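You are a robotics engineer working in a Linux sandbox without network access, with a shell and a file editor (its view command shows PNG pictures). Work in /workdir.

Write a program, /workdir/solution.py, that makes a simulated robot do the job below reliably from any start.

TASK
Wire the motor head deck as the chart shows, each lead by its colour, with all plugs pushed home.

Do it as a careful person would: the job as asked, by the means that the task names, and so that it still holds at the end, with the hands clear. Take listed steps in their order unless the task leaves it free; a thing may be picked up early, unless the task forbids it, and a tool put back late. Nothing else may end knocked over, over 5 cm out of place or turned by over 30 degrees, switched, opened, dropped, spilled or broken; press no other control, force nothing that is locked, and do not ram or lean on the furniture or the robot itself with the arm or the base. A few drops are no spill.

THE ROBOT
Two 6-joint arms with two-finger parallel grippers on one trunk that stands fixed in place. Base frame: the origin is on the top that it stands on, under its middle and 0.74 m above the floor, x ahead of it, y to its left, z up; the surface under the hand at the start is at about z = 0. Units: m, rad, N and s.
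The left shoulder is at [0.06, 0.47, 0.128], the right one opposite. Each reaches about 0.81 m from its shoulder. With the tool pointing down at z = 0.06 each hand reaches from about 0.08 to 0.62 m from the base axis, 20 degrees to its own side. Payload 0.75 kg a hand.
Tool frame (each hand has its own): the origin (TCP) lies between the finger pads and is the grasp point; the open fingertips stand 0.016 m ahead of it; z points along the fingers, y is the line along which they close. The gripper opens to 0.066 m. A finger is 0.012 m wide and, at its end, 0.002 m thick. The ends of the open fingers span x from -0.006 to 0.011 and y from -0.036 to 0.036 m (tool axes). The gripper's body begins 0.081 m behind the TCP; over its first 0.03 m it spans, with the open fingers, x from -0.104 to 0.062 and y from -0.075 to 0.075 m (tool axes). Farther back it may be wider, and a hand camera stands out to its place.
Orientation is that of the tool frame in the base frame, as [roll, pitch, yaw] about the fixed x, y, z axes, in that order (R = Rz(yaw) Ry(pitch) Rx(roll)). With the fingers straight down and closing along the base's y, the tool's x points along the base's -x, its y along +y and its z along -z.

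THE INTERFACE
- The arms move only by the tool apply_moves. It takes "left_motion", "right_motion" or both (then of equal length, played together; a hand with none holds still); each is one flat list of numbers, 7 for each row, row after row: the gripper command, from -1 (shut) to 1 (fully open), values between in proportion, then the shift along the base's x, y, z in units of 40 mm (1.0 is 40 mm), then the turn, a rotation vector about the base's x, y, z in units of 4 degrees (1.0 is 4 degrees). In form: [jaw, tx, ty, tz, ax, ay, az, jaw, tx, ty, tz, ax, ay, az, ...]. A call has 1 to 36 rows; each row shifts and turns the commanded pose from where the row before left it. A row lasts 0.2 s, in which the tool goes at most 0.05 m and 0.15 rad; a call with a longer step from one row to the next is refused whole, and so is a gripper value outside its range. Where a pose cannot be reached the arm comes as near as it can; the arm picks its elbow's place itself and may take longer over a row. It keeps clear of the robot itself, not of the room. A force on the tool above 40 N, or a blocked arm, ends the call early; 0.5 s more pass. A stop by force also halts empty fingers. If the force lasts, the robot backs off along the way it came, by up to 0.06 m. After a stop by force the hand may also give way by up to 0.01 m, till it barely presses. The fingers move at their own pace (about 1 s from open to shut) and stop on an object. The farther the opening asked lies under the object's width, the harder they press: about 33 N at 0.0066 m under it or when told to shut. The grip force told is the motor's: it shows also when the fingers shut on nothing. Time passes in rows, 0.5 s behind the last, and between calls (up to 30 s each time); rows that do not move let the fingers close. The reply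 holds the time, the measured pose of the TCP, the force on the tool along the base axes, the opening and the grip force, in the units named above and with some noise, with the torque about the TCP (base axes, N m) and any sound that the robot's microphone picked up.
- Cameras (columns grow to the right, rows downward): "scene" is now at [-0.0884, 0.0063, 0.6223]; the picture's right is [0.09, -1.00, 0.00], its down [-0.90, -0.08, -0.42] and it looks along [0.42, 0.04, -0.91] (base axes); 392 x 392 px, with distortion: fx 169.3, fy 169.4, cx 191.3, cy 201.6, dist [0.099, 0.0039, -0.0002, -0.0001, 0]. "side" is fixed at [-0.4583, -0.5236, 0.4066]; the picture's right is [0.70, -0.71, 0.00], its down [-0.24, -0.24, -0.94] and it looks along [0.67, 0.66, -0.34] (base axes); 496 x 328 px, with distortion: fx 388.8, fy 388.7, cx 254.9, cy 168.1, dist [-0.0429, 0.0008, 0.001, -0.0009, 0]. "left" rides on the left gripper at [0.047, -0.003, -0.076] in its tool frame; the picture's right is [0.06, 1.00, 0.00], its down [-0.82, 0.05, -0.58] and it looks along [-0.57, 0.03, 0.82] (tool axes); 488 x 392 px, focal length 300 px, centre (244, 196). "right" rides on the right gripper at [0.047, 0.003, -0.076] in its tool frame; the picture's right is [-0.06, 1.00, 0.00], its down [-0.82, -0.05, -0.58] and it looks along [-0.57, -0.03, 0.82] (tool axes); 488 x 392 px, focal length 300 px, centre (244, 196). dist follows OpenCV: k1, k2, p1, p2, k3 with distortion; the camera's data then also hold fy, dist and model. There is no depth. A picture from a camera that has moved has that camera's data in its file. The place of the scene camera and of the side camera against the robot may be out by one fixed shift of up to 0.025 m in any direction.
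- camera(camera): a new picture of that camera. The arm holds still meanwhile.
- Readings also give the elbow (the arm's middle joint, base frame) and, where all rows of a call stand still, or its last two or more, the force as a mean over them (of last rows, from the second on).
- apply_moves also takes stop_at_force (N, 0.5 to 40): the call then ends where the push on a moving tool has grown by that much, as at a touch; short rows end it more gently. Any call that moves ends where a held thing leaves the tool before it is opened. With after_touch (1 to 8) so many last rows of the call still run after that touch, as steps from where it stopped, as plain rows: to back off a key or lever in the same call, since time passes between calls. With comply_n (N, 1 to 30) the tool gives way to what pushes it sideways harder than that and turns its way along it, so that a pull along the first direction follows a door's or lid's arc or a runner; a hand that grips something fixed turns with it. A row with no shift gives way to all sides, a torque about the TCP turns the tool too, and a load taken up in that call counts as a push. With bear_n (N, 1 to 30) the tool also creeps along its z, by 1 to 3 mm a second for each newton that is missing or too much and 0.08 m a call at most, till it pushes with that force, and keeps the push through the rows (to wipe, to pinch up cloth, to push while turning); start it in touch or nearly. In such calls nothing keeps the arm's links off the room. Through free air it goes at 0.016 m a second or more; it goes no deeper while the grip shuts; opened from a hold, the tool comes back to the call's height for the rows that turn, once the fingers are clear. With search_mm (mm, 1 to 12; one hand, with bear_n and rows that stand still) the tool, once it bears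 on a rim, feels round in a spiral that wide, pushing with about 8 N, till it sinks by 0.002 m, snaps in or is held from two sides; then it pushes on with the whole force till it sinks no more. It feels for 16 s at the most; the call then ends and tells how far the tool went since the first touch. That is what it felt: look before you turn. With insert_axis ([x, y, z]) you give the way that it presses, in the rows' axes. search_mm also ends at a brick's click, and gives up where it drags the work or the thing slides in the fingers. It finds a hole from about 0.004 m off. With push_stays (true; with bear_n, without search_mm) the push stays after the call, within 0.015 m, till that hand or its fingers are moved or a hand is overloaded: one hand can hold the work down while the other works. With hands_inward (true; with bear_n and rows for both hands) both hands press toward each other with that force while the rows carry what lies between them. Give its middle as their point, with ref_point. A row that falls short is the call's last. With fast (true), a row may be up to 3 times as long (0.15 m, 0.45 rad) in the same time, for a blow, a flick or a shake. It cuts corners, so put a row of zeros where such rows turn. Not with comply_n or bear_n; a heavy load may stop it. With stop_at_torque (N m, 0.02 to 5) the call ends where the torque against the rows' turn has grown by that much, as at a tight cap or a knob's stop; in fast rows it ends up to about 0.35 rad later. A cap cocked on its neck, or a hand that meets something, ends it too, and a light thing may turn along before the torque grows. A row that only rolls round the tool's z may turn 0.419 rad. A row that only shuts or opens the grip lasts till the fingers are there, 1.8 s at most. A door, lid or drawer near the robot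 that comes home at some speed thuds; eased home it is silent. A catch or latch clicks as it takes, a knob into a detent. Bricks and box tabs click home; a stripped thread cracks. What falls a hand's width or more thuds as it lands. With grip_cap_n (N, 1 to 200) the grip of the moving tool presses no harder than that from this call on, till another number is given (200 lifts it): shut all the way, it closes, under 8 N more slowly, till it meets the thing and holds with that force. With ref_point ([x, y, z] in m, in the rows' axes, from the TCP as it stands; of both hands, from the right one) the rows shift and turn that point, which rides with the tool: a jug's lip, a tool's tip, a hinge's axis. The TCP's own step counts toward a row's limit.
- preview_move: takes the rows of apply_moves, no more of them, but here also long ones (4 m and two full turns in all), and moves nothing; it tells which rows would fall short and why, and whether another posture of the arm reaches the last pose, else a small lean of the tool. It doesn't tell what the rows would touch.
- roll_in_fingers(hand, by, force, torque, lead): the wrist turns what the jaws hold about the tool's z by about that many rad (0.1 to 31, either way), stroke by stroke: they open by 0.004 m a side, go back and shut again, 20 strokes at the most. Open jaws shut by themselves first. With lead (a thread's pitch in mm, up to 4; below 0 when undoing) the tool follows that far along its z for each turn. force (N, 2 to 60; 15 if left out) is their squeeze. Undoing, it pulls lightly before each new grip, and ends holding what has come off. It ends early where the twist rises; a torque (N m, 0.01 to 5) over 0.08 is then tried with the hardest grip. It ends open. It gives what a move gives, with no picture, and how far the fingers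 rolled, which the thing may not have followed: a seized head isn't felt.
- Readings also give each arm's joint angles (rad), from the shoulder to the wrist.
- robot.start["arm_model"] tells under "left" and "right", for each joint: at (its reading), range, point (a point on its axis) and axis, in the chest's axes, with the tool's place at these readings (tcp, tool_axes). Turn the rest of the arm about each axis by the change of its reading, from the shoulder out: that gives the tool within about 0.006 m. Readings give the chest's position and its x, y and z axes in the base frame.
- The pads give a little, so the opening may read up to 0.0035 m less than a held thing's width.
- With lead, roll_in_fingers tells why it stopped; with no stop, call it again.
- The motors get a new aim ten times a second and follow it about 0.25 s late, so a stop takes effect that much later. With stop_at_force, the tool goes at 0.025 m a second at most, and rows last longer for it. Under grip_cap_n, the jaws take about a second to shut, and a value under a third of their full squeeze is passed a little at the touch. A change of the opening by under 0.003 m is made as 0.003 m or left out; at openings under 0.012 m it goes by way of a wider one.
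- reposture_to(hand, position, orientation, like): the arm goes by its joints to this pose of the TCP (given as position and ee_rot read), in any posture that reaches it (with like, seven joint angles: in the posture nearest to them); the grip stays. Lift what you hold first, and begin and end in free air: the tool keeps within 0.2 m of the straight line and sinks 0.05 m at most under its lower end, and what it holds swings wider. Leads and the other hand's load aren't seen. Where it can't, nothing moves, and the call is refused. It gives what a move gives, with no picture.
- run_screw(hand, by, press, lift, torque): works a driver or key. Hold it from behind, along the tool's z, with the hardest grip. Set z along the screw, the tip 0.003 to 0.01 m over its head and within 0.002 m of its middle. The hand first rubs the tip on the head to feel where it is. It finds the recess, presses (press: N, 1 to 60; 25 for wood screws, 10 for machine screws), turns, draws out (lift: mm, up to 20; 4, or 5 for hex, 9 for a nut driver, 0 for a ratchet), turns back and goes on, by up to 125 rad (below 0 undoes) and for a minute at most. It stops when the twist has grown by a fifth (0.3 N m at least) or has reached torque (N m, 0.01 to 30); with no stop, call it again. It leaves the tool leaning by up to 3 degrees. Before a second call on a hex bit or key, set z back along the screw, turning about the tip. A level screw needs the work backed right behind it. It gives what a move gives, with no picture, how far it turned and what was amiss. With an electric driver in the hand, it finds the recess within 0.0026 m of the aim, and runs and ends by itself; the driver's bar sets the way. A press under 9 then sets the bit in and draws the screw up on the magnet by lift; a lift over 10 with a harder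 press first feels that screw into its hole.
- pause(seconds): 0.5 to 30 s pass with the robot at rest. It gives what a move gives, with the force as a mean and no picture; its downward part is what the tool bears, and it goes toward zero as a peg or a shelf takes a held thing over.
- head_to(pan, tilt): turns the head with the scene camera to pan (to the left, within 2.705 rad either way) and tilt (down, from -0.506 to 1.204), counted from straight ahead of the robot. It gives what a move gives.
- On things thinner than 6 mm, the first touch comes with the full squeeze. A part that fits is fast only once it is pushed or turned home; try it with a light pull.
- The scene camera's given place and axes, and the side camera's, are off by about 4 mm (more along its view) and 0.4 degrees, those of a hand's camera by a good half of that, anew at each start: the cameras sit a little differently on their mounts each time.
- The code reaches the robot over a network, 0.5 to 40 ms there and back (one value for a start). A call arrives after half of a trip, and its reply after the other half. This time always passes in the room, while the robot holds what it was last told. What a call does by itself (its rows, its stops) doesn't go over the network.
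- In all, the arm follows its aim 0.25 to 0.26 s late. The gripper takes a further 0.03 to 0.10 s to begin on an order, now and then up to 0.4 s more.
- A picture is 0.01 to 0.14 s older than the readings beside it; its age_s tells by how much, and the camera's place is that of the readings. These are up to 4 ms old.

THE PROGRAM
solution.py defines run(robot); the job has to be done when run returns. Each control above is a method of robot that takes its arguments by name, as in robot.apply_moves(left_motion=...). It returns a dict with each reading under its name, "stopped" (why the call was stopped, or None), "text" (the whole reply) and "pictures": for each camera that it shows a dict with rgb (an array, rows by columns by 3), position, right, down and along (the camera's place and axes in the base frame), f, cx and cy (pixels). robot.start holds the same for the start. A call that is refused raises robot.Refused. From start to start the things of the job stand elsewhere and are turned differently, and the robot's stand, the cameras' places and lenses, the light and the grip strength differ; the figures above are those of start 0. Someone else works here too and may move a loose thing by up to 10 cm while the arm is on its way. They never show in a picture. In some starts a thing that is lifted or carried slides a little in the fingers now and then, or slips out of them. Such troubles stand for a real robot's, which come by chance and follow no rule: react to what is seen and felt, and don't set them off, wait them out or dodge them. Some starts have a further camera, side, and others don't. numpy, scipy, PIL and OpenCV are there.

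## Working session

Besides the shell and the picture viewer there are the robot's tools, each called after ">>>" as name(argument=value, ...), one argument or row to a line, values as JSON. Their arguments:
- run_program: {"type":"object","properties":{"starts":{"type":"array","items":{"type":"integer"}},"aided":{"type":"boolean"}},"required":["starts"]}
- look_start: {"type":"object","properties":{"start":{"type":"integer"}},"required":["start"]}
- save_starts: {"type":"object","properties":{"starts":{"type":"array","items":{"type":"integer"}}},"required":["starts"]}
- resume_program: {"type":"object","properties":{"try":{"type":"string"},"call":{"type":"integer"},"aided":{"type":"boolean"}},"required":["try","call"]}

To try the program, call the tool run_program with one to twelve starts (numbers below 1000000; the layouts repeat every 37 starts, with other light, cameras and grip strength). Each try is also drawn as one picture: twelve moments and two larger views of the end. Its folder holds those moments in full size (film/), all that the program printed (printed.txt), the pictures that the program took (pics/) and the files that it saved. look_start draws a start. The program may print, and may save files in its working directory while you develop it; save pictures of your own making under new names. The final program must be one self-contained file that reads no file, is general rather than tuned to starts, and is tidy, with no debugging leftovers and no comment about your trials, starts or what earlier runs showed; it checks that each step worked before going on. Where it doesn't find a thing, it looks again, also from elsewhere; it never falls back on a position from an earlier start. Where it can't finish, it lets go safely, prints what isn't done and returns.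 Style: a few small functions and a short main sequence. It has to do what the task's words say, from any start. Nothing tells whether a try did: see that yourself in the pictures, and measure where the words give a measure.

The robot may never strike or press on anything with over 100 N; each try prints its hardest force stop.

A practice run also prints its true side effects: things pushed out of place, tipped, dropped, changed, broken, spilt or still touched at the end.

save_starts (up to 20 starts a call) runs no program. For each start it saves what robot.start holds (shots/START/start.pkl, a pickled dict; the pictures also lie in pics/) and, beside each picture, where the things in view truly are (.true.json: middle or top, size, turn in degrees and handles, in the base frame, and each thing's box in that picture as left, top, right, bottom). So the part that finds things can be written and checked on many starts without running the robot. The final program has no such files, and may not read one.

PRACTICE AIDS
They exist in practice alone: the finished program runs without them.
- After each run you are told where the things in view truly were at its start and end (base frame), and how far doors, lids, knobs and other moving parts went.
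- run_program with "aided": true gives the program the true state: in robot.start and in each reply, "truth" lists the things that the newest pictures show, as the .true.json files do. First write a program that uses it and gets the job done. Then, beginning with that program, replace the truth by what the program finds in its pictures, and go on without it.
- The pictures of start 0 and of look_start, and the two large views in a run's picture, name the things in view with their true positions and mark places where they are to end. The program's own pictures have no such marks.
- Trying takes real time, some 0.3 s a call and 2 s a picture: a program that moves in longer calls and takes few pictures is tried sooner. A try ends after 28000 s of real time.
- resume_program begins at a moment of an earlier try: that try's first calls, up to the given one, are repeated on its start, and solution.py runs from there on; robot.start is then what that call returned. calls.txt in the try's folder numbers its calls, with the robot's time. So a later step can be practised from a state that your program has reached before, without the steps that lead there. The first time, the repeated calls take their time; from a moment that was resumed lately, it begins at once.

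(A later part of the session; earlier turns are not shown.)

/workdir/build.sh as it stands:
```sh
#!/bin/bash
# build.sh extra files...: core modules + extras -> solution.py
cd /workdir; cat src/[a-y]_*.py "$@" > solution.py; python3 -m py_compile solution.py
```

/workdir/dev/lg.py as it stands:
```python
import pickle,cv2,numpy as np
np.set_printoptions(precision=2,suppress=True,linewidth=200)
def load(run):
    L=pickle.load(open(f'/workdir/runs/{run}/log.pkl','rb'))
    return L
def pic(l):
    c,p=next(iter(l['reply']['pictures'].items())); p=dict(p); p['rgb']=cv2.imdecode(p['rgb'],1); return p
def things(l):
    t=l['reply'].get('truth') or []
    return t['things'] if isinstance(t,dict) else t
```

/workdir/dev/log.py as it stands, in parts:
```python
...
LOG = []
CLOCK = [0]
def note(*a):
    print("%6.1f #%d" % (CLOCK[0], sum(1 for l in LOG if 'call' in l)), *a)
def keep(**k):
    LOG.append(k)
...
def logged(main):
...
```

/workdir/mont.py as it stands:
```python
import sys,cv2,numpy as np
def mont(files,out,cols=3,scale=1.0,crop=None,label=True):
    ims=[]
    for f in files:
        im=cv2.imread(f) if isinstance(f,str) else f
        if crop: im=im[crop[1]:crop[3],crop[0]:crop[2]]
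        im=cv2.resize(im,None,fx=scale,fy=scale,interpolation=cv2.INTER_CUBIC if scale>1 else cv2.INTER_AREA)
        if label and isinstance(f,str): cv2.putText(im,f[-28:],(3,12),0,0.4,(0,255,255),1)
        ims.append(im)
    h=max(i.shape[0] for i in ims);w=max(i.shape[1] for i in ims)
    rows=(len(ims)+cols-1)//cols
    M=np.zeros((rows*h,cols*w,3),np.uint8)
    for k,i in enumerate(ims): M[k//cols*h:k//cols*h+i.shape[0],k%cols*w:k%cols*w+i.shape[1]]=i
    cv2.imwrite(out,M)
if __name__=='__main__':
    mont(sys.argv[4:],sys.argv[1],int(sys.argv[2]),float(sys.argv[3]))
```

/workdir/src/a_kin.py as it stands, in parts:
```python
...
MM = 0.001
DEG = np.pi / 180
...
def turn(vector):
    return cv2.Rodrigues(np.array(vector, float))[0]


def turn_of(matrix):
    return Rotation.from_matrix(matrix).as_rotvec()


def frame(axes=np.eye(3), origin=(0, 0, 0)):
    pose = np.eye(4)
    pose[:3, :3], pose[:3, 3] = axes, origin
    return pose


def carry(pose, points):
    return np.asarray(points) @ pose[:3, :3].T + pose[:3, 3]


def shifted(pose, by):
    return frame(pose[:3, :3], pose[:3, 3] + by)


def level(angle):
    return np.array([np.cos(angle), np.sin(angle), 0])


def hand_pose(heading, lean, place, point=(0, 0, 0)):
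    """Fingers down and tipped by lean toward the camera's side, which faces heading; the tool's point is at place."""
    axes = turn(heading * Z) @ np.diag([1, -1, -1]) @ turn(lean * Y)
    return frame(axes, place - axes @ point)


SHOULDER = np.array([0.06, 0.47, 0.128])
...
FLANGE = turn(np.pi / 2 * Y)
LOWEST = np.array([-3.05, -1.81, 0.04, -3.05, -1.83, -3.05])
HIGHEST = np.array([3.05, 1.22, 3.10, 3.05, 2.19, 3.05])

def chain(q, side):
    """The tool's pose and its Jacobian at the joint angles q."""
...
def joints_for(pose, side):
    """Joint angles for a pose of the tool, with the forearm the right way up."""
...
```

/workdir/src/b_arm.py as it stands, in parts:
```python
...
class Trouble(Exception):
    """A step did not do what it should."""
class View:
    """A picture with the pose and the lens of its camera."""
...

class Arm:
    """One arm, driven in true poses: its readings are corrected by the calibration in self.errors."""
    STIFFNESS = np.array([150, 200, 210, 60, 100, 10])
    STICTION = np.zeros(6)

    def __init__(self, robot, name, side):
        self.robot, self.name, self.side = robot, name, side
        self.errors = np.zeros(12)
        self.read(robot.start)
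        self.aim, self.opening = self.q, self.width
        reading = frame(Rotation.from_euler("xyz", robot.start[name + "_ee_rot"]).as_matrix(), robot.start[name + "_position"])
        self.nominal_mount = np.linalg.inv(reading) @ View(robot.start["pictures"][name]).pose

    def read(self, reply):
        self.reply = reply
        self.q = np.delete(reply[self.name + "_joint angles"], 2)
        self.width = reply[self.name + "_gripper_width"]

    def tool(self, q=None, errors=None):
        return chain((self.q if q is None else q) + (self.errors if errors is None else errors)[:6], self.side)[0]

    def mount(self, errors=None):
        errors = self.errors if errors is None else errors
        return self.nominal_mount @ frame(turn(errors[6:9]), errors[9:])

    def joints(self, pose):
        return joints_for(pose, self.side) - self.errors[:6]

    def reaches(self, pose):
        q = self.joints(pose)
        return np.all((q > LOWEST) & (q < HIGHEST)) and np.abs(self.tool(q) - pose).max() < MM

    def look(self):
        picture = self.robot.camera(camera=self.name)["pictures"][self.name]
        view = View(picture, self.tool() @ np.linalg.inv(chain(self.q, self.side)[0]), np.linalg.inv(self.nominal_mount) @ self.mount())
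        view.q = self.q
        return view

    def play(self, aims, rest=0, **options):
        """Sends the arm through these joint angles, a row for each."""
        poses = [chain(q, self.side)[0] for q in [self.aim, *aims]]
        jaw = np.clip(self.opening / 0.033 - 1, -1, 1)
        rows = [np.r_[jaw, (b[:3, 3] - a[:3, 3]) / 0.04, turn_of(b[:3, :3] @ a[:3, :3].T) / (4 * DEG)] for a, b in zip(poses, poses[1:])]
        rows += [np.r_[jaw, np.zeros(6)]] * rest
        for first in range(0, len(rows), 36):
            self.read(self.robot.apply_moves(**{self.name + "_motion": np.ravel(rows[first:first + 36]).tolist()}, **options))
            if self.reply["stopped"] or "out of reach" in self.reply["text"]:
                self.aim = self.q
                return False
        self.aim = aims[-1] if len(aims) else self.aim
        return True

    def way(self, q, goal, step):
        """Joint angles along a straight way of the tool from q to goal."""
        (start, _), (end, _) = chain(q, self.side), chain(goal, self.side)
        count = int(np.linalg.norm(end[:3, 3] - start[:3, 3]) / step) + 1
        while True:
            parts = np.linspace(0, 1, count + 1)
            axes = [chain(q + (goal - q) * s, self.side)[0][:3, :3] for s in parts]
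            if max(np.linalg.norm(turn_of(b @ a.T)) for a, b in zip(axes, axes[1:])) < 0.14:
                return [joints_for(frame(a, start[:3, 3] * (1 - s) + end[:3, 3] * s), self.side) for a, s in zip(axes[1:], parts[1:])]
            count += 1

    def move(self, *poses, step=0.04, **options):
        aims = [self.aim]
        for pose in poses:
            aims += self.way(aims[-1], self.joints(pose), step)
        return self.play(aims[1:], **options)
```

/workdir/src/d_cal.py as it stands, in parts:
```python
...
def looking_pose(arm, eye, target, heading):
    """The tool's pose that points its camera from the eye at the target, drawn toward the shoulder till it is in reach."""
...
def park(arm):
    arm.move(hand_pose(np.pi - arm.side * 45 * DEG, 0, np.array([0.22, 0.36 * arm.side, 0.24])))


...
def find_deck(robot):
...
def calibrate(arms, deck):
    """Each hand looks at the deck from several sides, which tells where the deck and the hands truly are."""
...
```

View /workdir/tmp/a.png

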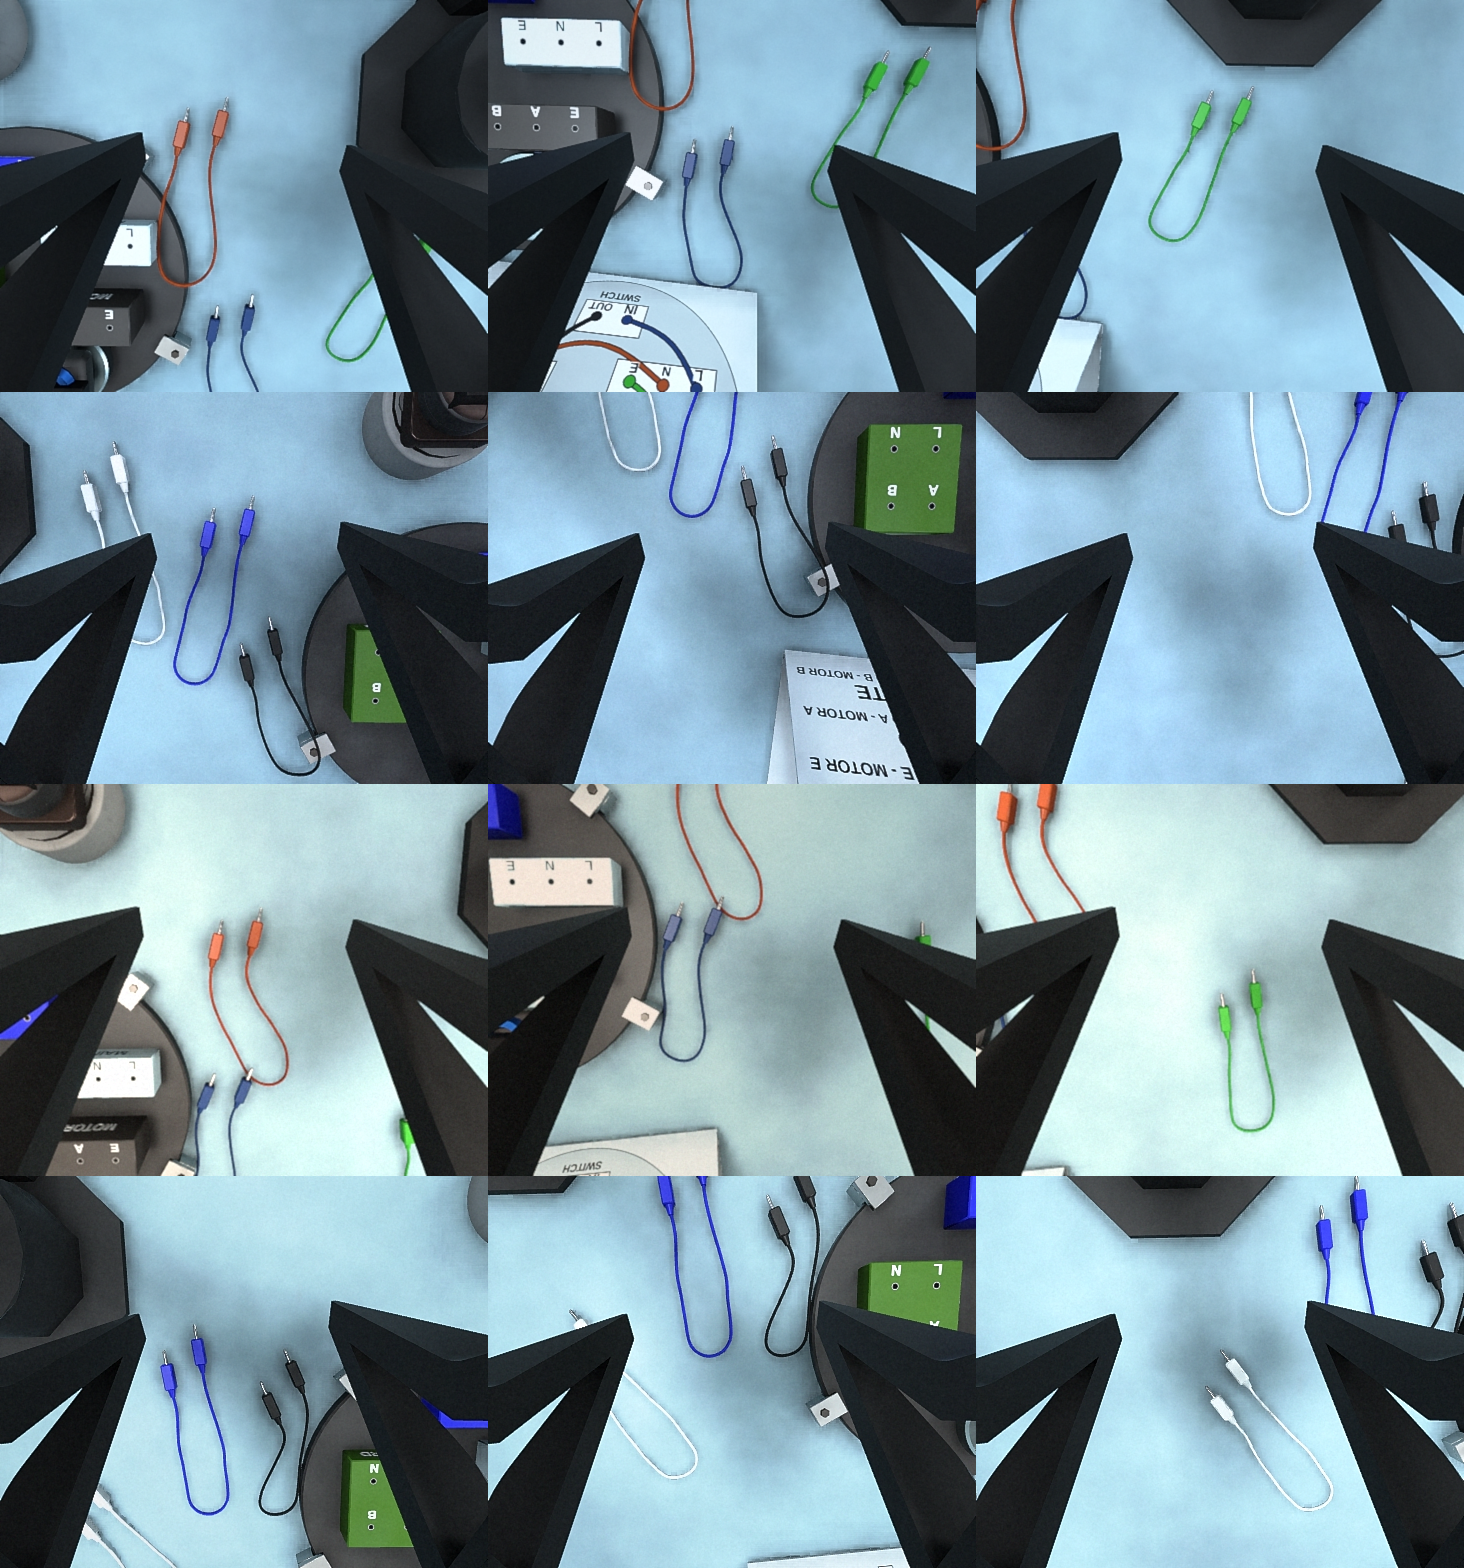

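```bash
cd /workdir && python3 mont.py tmp/a.png 3 1 runs/009_start0/pics/010_left.png runs/009_start0/pics/015_left.png runs/009_start0/pics/018_left.png runs/009_start0/pics/031_left.png runs/009_start0/pics/038_left.png runs/011_start0/pics/047_left.png runs/011_start0/pics/048_right.png runs/014_start0/pics/056_left.png runs/014_start0/pics/060_right.png runs/014_start0/pics/062_left.png runs/014_start0/pics/063_right.png runs/011_start0/pics/067_left.png; cat dev/e4.py dev/e6.py dev/e7.py; cat runs/014_start0/printed.txt | tail -30; tail -40 runs/014_start0/solution.py
```

```text
def run(robot):
    b=Bot(robot); h='left'
    b.go('right',[0.13,0.02,0.13],toolR(225,-30))
    S=np.array([0.2085,0.1241,0.041])
    servo(b,h,'blue',S+[0,0,0.03],it=2,cam='right')
    servo(b,h,'blue',S+[0,0,0.005],it=4,cam='right')
    b.pic(h)
    b.raw(h,[b.row(h)]*4,'search',bear_n=25,search_mm=5,insert_axis=[0,0,-1])
    print(b.last['text'][-700:])
    b.pic('right'); b.tell('blue'); b.pic(h)
    b.rel(h,[0,0,-0.004],tag='push',hold=2)
    b.pic('right'); b.tell('blue')
    b.save()
def run(robot):
    b=Bot(robot); h='left'
    b.rel(h,[0,-0.03,0.0])
    b.go(h,[0.2,0.23,0.04],toolR(90,-55),it=2)
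    b.pic(h); b.tell('blue')
    b.rel(h,grip_cap_n=6,hold=3,tag='cap')
    b.rel(h,[0,0,-0.03],n=15,stop_at_force=4,tag='touch')
    b.pic(h); b.tell('blue')
    for i in range(6):
        b.rel(h,[0,0.005,-0.0015],n=2,tag='drag')
        b.pic(h); b.tell('blue')
    b.rel(h,[0,0,0.03],grip_cap_n=200,hold=2)
    b.pic(h); b.tell('blue')
    b.save()
def run(robot):
    b=CBot(robot); h='left'
    b.goto('right',[0.25,-0.2,0.22],toolR(180,0))
    b.goto(h,[0.2,0.2,0.2],toolR(180,0))
    d=np.array([np.cos(np.radians(165)),np.sin(np.radians(165)),0])
    tip=np.array([0.082,0.2335,0])+0.020*d
    R=toolR(165,30); pad=np.array([0.002,0,0.011])
    g=tip-d*0.035+[0,0,0.008]
    b.jaw[h]=-0.2
    b.goto(h,g-R@pad+[0,0,0.03],R,it=2)
    b.goto(h,g-R@pad+[0,0,0.003],R,it=2)
    b.goto(h,g-R@pad,R,it=1)
    b.grip(h,0,hold=4)
    b.pic(h); b.tell('blue')
    b.rel(h,[0,0,0.05])
    R=toolR(90,-55)
    b.goto(h,[0.2,0.23,0.07],R,it=1)
    b.goto(h,[0.2,0.23,0.05],R,it=1,grip_cap_n=6,hold=2)
    b.pic(h); b.tell('blue')
    b.rel(h,[0,0,-0.03],n=10,stop_at_force=4,tag='touch')
    b.pic(h); b.tell('blue')
    for i in range(7):
        b.rel(h,[0,0.005,-0.0015],n=2,tag='drag')
        b.pic(h); x=b.tell('blue')
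        if x['tilt']>18 and i>1: break
    b.rel(h,[0,0,0.03],grip_cap_n=200,hold=2)
    b.pic(h); x=b.tell('blue')
    lean=55-x['tilt']
    R=toolR(90,-lean)
    b.goto(h,[0.2,0.2,0.12],R,it=2)
    b.pic(h); x=b.tell('blue')
    off=np.array(x['centre'])+[0.0037,0,-0.024]-b.true(h)[0]; print('off',off, R.T@off)
    S=deckpt(-41.7,72.3,38.1); print(S)
    b.goto(h,S-off+[0,0,0.02],R,it=2)
    b.goto('right',[0.12,0.04,0.12],toolR(225,-20))
    b.goto(h,S-off+[0,0,0.004],R,it=3,hold=1)
    b.pic(h); x=b.tell('blue'); b.pic('right')
    b.save()
t=36.9  l [198.8 125.6  85.7] F [-0.6, 1.1, -0.9] w 0.0097  
   truth [0.196, 0.121, 0.065] 179.0 1
t=41.2 search l [200.1 123.9  76.6] F [-2.2, 1.0, -0.8] w 0.0097 stopped in row 2 (left hand): it sank and bears again, or is held from two sides; the comm {'the left tool went since the first touch': [0.0008, 0.0009, -0.0086]}
   truth [0.198, 0.12, 0.057] -180.0 5
t=42.6 grip l [200.1 123.9  76.6] F [-0.1, 1.1, 0.2] w 0.0198  
   truth [0.198, 0.121, 0.057] 180.0 1
        q5=s*np.arccos(np.clip(M[0,0],-1,1)); q4=np.arctan2(s*M[1,0],-s*M[2,0]); q6=np.arctan2(s*M[0,1],s*M[0,2])
        q=np.array([-sg*a,q2,pitch-q2+np.pi/2,-sg*q4,q5,-sg*q6])
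        q[[3,5]]=near[[3,5]]+(q[[3,5]]-near[[3,5]]+np.pi)%(2*np.pi)-np.pi
        if best is None or abs(q-near).sum()<abs(best-near).sum(): best=q
    return best
CAL0={1:(np.radians([-1.27,-0.44,0.46,3.05,-0.44,3.76]),np.radians([-.26,-.09,-.11]),np.array([.3,-2.4,-.5])/1e3),
     -1:(np.radians([-1.74,-0.95,0.19,4.29,-0.43,-7.5]),np.radians([.04,.1,.05]),np.array([-2.4,-.3,-5.6])/1e3)}
SG={'left':1,'right':-1}
class CBot(Bot):
    def q(s,h):
        p,R=s.pose(h); return ik(p,R,SG[h],np.array(s.last[h+'_joint angles'])[[0,1,3,4,5,6]])
    def true(s,h):
        return chain(s.q(h)+CAL0[SG[h]][0],SG[h])[:2]
    def goto(s,h,p,R,it=1,**kw):
        q=ik(np.array(p,float),R,SG[h],s.q(h))-CAL0[SG[h]][0]
        return s.go(h,*chain(q,SG[h])[:2],it=it,**kw)
    def report(s,h,tag):
        p,R=s.true(h); L=s.last
        extra={k:v for k,v in L.items() if not k.startswith(('left_','right_','chest','head','left joints','right joints','stopped')) and k not in('text','t','truth','pictures')}
        print('t=%.1f'%L['t'],tag,h[0],(p*1e3).round(1),'F',L[h+'_ft_force'],'w',L[h+'_gripper_width'],(L['stopped'] or '')[:90],extra or '')
        s.log.append(dict(tag=tag,cam=None,last={k:v for k,v in L.items() if k!='pictures'}))
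    def tell(s,col,h='left'):
        x=min(s.plugs(col),key=lambda x:np.linalg.norm(np.array(x['centre'])-s.true(h)[0]))
        print('   truth',x['centre'],x.get('yaw'),x.get('tilt')); return x
def deckpt(x,y,z): return np.array([0.2438,0.0492,0.0067])+rz(0.0039)@np.array([x,y,z])*0.9948e-3
KP=np.array([150,180,160,60,90,10.])
def jac(q,sg,pt):
    _,_,pts,ax=chain(q,sg); return np.vstack([np.cross(ax,pt-pts).T,ax.T])
def wrench_cmd(q,sg,tip_tool,F,T=(0,0,0)):
    p,R=chain(q,sg)[:2]
    return chain(q+jac(q,sg,p+R@tip_tool).T@np.r_[F,T]/KP,sg)[:2]
def run(robot):
    b=CBot(robot); h='left'
    b.rel(h,[0.002,-0.002,0.0],n=1,hold=1)
    b.pic(h); b.tell('blue')
    b.rel(h,hold=1,bear_n=30,search_mm=4,insert_axis=[0,0,-1],tag='search')
    b.pic(h); b.tell('blue'); b.pic('right')
    b.grip(h,0.02,hold=2)
    b.pic(h); b.tell('blue'); b.pic('right')
    b.save()[ WARN:0@0.039] global loadsave.cpp:275 findDecoder imread_('runs/011_start0/pics/047_left.png'): can't open/read file: check file path/integrity
Traceback (most recent call last):
  File "/workdir/mont.py", line 16, in <module>
    mont(sys.argv[4:],sys.argv[1],int(sys.argv[2]),float(sys.argv[3]))
    ~~~~^^^^^^^^^^^^^^^^^^^^^^^^^^^^^^^^^^^^^^^^^^^^^^^^^^^^^^^^^^^^^^
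  File "/workdir/mont.py", line 7, in mont
    im=cv2.resize(im,None,fx=scale,fy=scale,interpolation=cv2.INTER_CUBIC if scale>1 else cv2.INTER_AREA)
cv2.error: OpenCV(4.12.0) /io/opencv/modules/imgproc/src/resize.cpp:4208: error: (-215:Assertion failed) !ssize.empty() in function 'resize'
```

View /workdir/tmp/a.png

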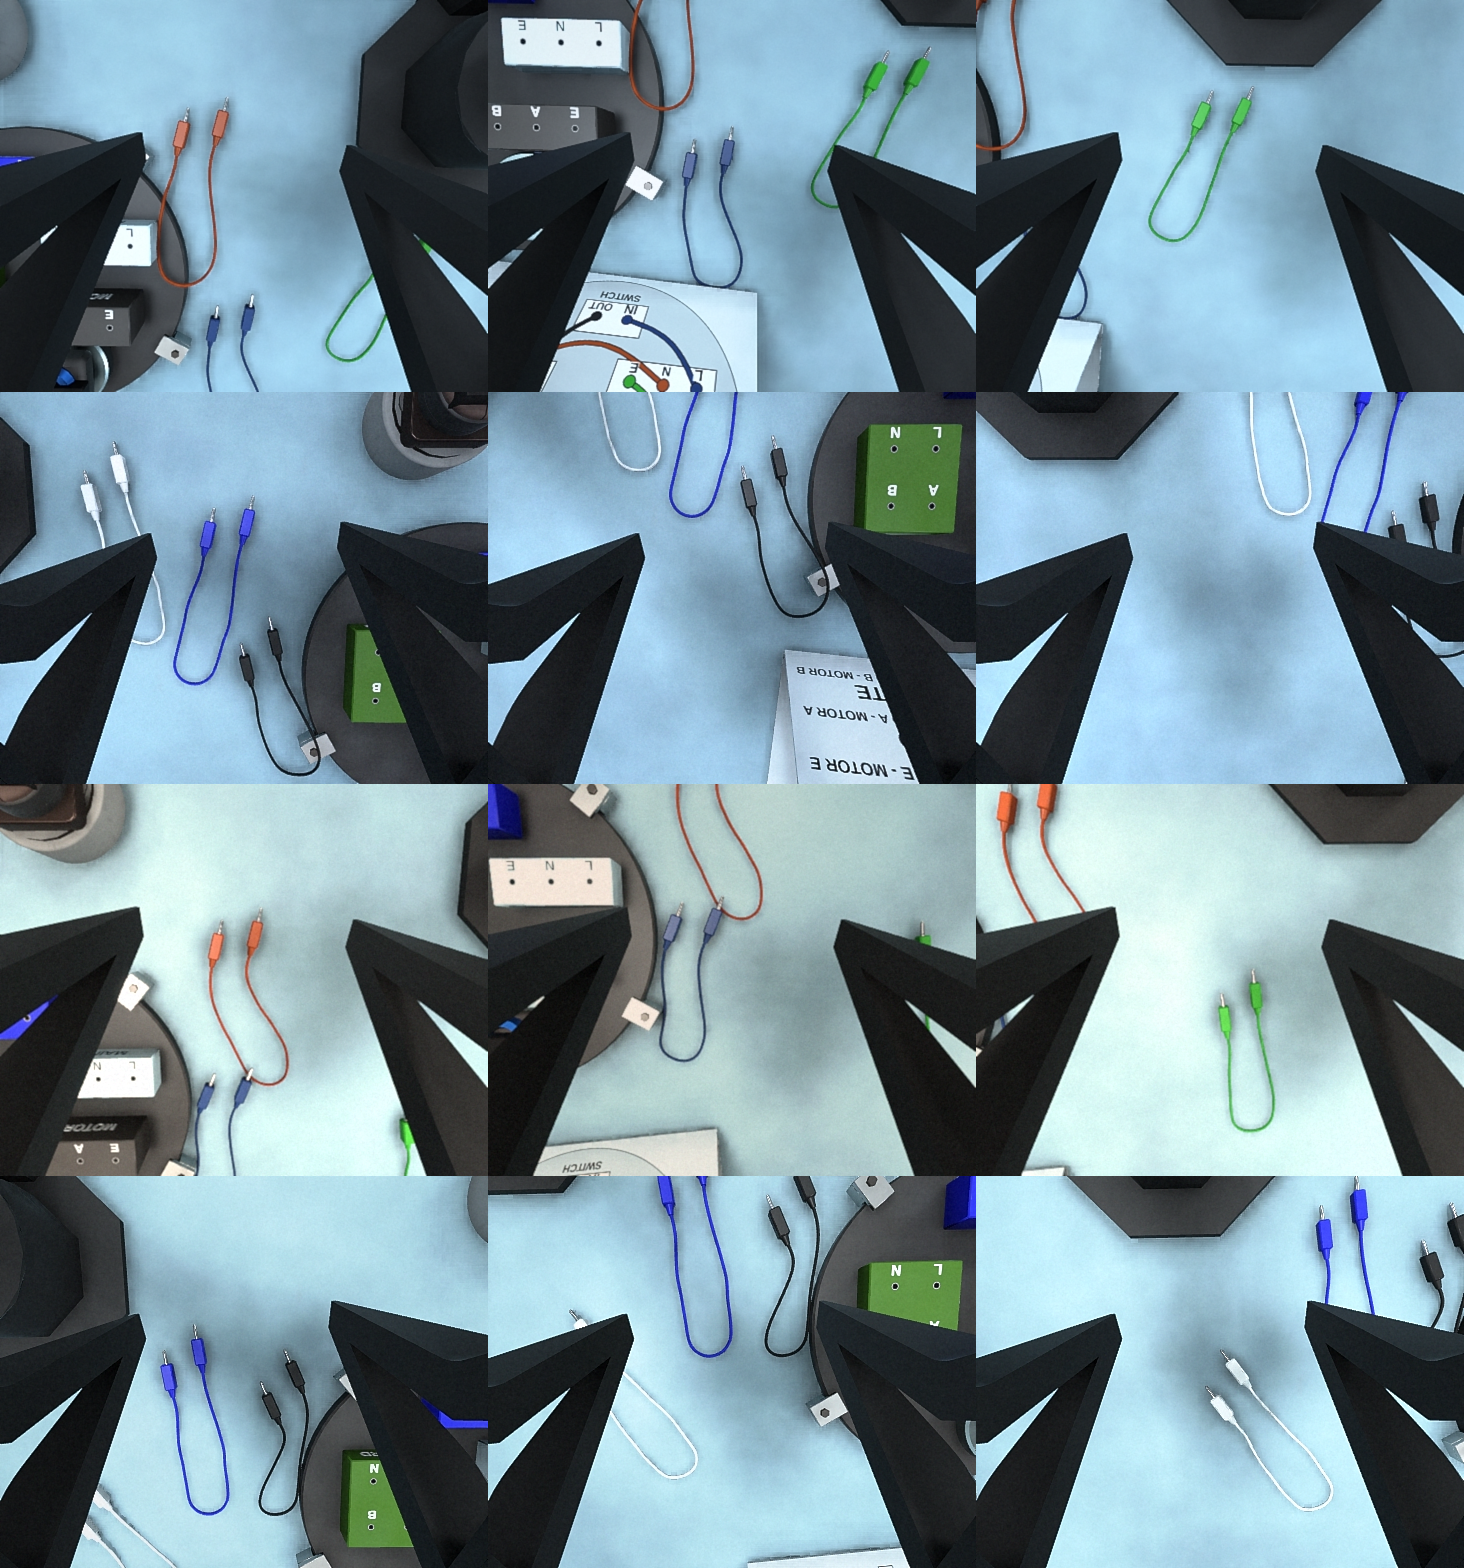

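```bash
cd /workdir && ls runs/011_start0/pics/*.png runs/014_start0/pics/*.png | tr '\n' ' '; python3 mont.py tmp/b.png 3 0.8 runs/009_start0/pics/010_left.png runs/009_start0/pics/015_left.png runs/009_start0/pics/031_left.png runs/009_start0/pics/038_left.png $(ls runs/014_start0/pics/*.png | tail -5)
```

```text
runs/011_start0/pics/050_right.png runs/011_start0/pics/051_left.png runs/011_start0/pics/053_left.png runs/011_start0/pics/054_right.png runs/011_start0/pics/057_left.png runs/011_start0/pics/058_right.png runs/011_start0/pics/061_left.png runs/011_start0/pics/062_right.png runs/011_start0/pics/064_left.png runs/011_start0/pics/065_right.png runs/011_start0/pics/067_left.png runs/011_start0/pics/068_right.png runs/014_start0/pics/054_right.png runs/014_start0/pics/056_left.png runs/014_start0/pics/059_left.png runs/014_start0/pics/060_right.png runs/014_start0/pics/062_left.png runs/014_start0/pics/063_right.png 
```

View /workdir/tmp/b.png

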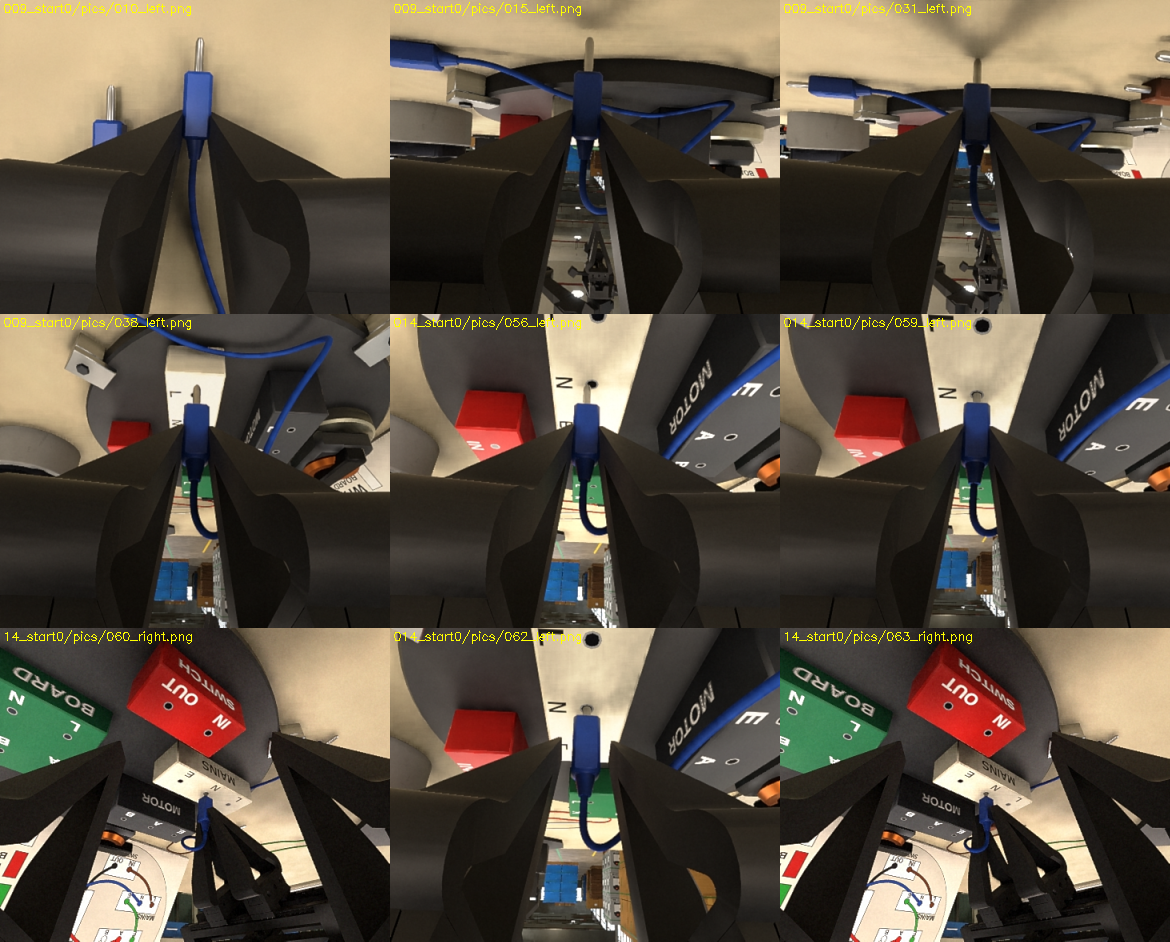

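```bash
cd /workdir && python3 - <<'E'
s=open('src/b_arm.py').read()
i=s.index('class Arm:')
s=s[:i]+'''class Arm:
    """One arm, driven in true poses: its readings are corrected by the calibration in self.errors."""
    STIFFNESS = np.array([150, 200, 210, 60, 100, 10])
    STICTION = np.array([5, 7, 9, 3, 4, 5]) * 1e-3

    def __init__(self, robot, name, side):
        self.robot, self.name, self.side = robot, name, side
        self.shoulder = SHOULDER * [1, side, 1]
        self.errors, self.sag, self.drag = np.zeros(12), np.zeros(6), np.zeros(6)
        self.read(robot.start)
        self.aim, self.opening = self.q, self.width
        reading = frame(Rotation.from_euler("xyz", robot.start[name + "_ee_rot"]).as_matrix(), robot.start[name + "_position"])
        self.nominal_mount = np.linalg.inv(reading) @ View(robot.start["pictures"][name]).pose

    def read(self, reply):
        self.reply = reply
        self.q = np.delete(reply[self.name + "_joint angles"], 2)
        self.width = reply[self.name + "_gripper_width"]

    def tool(self, q=None, errors=None):
        return chain((self.q if q is None else q) + (self.errors if errors is None else errors)[:6], self.side)[0]

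    def mount(self):
        return self.nominal_mount @ frame(turn(self.errors[6:9]), self.errors[9:])

    def joints(self, pose):
        return joints_for(pose, self.side) - self.errors[:6]

    def reaches(self, pose):
        q = self.joints(pose)
        return np.all((q > LOWEST) & (q < HIGHEST))

    def look(self):
        reply = self.robot.camera(camera=self.name)
        view = View(reply["pictures"][self.name], self.tool() @ np.linalg.inv(chain(self.q, self.side)[0]), np.linalg.inv(self.nominal_mount) @ self.mount())
        view.q = self.q
        return view

    def play(self, aims=(), rest=0, **options):
        """Commands these joint angles one after the other, then rests; tells whether nothing stopped it."""
        jaw, rows = np.clip(self.opening / 0.033 - 1, -1, 1), []
        for aim in aims:
            for count in itertools.count(1):
                poses = [chain(q, self.side)[0] for q in np.linspace(self.aim, aim, count + 1)]
                steps = np.array([np.r_[b[:3, 3] - a[:3, 3], turn_of(b[:3, :3] @ a[:3, :3].T)] for a, b in zip(poses, poses[1:])])
                if np.all(np.linalg.norm(steps.reshape(-1, 2, 3), axis=2) < [0.048, 0.145]):
                    break
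            rows += [np.r_[jaw, step / np.repeat([0.04, 4 * DEG], 3)] for step in steps]
            self.aim = aim
        rows += [np.r_[jaw, np.zeros(6)]] * rest
        for first in range(0, len(rows), 36):
            self.read(self.robot.apply_moves(**{self.name + "_motion": np.ravel(rows[first:first + 36]).tolist()}, **options))
            if self.reply["stopped"] or "out of reach" in self.reply["text"]:
                self.aim = self.q
                return False
        return True

    def way(self, poses, step):
        """Joint angles along straight ways of the tool through these poses."""
        way = [self.q]
        for pose in poses:
            q, goal = way[-1], self.joints(pose)
            start, end = (chain(angles, self.side)[0][:3, 3] for angles in (q, goal))
            count = int(max(np.linalg.norm(end - start) / step, np.abs(goal - q).max() / 0.13)) + 1
            for part in np.arange(1, count + 1) / count:
                way.append(joints_for(frame(chain(q + (goal - q) * part, self.side)[0][:3, :3], start + (end - start) * part), self.side))
        return way

    def move(self, *poses, step=0.03, push=None, point=np.zeros(3), **options):
        """Takes the tool through the poses, leading the soft joints by their sag, their friction and a push at the tool's point."""
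        way, aims = self.way(poses, step), []
        for before, q in zip(way, way[1:]):
            self.drag = np.clip(self.drag + (q - before) / 0.001, -1, 1)
            aims.append(q + self.sag + self.drag * self.STICTION)
            if push is not None:
                pose, jacobian = chain(q + self.errors[:6], self.side)
                aims[-1] += jacobian.T @ np.r_[push, np.cross(pose[:3, :3] @ point, push)] / self.STIFFNESS
        done = self.play(aims, **options)
        if done and push is None:
            self.sag = np.clip(self.aim - self.q - self.drag * self.STICTION, -0.05, 0.05)
        return done

    def settle(self, pose, point=np.zeros(3), within=MM, tries=4):
        """Moves in free air till the tool's point is that near its place."""
        for _ in range(tries):
            if not self.move(pose):
                raise Trouble(f"the {self.name} arm was stopped on its way")
            if np.linalg.norm(carry(self.tool(), point) - carry(pose, point)) < within:
                break

    def grip(self, opening, rest=1):
        self.opening = opening
        self.play(rest=rest)
'''
open('src/b_arm.py','w').write(s)
s=open('src/a_kin.py').read()
s=s.replace("LOWEST = np.array([-3.05, -1.81, 0.04, -3.05, -1.83, -3.05])","LOWEST = np.array([-3.0, -1.78, 0.7, -1.5, 0.35, -3.05])").replace("HIGHEST = np.array([3.05, 1.22, 3.10, 3.05, 2.19, 3.05])","HIGHEST = np.array([3.0, 1.2, 3.0, 1.5, 2.17, 3.05])")
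open('src/a_kin.py','w').write(s)
s=open('dev/log.py').read()
s=s.replace('''def note(*a):
    print("%6.1f #%d" % (CLOCK[0], sum(1 for l in LOG if 'call' in l)), *a)''','''NOTES = open("notes.txt", "w") if __name__ != "offline" else __import__("sys").stdout
def note(*a):
    print("%6.1f #%d" % (CLOCK[0], sum(1 for l in LOG if 'call' in l)), *a, file=NOTES, flush=True)''')
open('dev/log.py','w').write(s)
E
cat > dev/off.py <<'E'
import glob,sys
sys.path.insert(0,'/workdir'); sys.path.insert(0,'/workdir/dev')
_g=globals(); _n=__name__; __name__='offline'
for f in sorted(glob.glob('/workdir/src/[a-y]_*.py'))+['/workdir/dev/log.py']:
    exec(compile(open(f).read(),f,'exec'),_g)
__name__=_n
from lg import *
from mont import mont as _mont
def show(ims,cols=3,scale=1,out='/workdir/tmp/a.png'):
    _mont([np.ascontiguousarray(i[...,::-1]) if i.ndim==3 else cv2.cvtColor(i,cv2.COLOR_GRAY2BGR) for i in ims],out,cols,scale)
E
python3 - <<'E'
import sys; sys.path.insert(0,'/workdir/dev')
from off import *
for q3 in (0.04,0.2,0.3,0.4,0.5,0.6,0.7,0.8):
    T,_=chain(np.array([0,0,q3,0,1,0.]),1); w=carry(T,-0.1997*Z)-SHOULDER; print(q3,np.linalg.norm(w).round(4))
import re
for r in glob.glob('/workdir/runs/015*'):
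    for l in load(r.split('/')[-1]):
        if 'call' in l and 'out of reach' in l['reply']['text']:
            print(l['reply']['left_joint angles'],l['reply']['right_joint angles'],[x for x in l['reply']['text'].split('\n') if 'reach' in x])
print(min((l['reply'][h+'_joint angles'][3]) for r in glob.glob('/workdir/runs/015*') for l in load(r.split('/')[-1]) if 'call' in l for h in ('left','right')))
print(pickle.load(open('/workdir/shots/0/start.pkl','rb'))['arm_model']['left'])
E
```

```text
0.04 0.604
0.2 0.6059
0.3 0.605
0.4 0.6027
0.5 0.5989
0.6 0.5935
0.7 0.5867
0.8 0.5784
[0.588, -0.55, 0.0, 2.012, -0.028, 1.686, -0.253] [1.312, 0.897, 0.0, 0.284, 0.106, 1.862, 2.145] ['right hand out of reach, approached as far as the arm can: row 7 (row 7: the arm is stretched; short by 0.004 m and 0.035 rad)']Traceback (most recent call last):
  File "<stdin>", line 10, in <module>
  File "<stdin>", line 10, in <genexpr>
KeyError: 'left_joint angles'
```

```bash
cd /workdir && sed -i 's/LOWEST = np.array(\[-3.0, -1.78, 0.7,/LOWEST = np.array([-3.0, -1.78, 0.6,/' src/a_kin.py && cat > dev/f2.py <<'E'
def main(robot):
    arms=[Arm(robot,'left',1),Arm(robot,'right',-1)]
    for arm in arms: park(arm)
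    deck=calibrate(arms,find_deck(robot))
    note(deck[:3,3]/MM,turn_of(deck[:3,:3])/DEG)
    for arm in arms: note(arm.errors[:9]/DEG,arm.errors[9:]/MM)
    keep(deck=deck,errors=[a.errors for a in arms])
    rng=np.random.default_rng(1)
    for arm in arms:
        plugs=[]
        for x,y in ((0.12,0.2),(0.3,0.22),(0.25,0.38)):
            eye=np.array([x,y*arm.side+deck[1,3],0.3])
            arm.move(looking_pose(arm,eye,eye*[1,1,0]+[0.04,0,0],np.pi)); v=arm.look(); keep(view=v.pose,tag='survey')
            for t in robot.truth:
                if 'plug' in t['name'] and t['centre'][1]*arm.side>0 and all(np.linalg.norm(np.array(t['centre'])-p['centre'])>0.05 or p['name']!=t['name'] for p in plugs): plugs.append(t)
        for t in plugs:
            h=((t['yaw']-90-90)%180+90)*DEG
            for lean in (30,20,10,0,-10):
                T=hand_pose(h,lean*DEG,np.array(t['centre'])-level(h)*0.011+0.06*Z,[0.002,0,0.011])
                if arm.reaches(T): break
            else: continue
            errs=[]
            for i in range(4):
                arm.move(T); errs.append(np.linalg.norm(arm.tool()[:3,3]-T[:3,3])/MM)
            note(t['name'],lean,np.array(errs),arm.sag*1e3)
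            v=arm.look(); keep(view=v.pose,tag='hover',plug=t)
            arm.move(shifted(T,0.05*Z))
        park(arm)
run=logged(main)
E
./build.sh dev/log.py dev/f2.py
```

```text
(no output)
```

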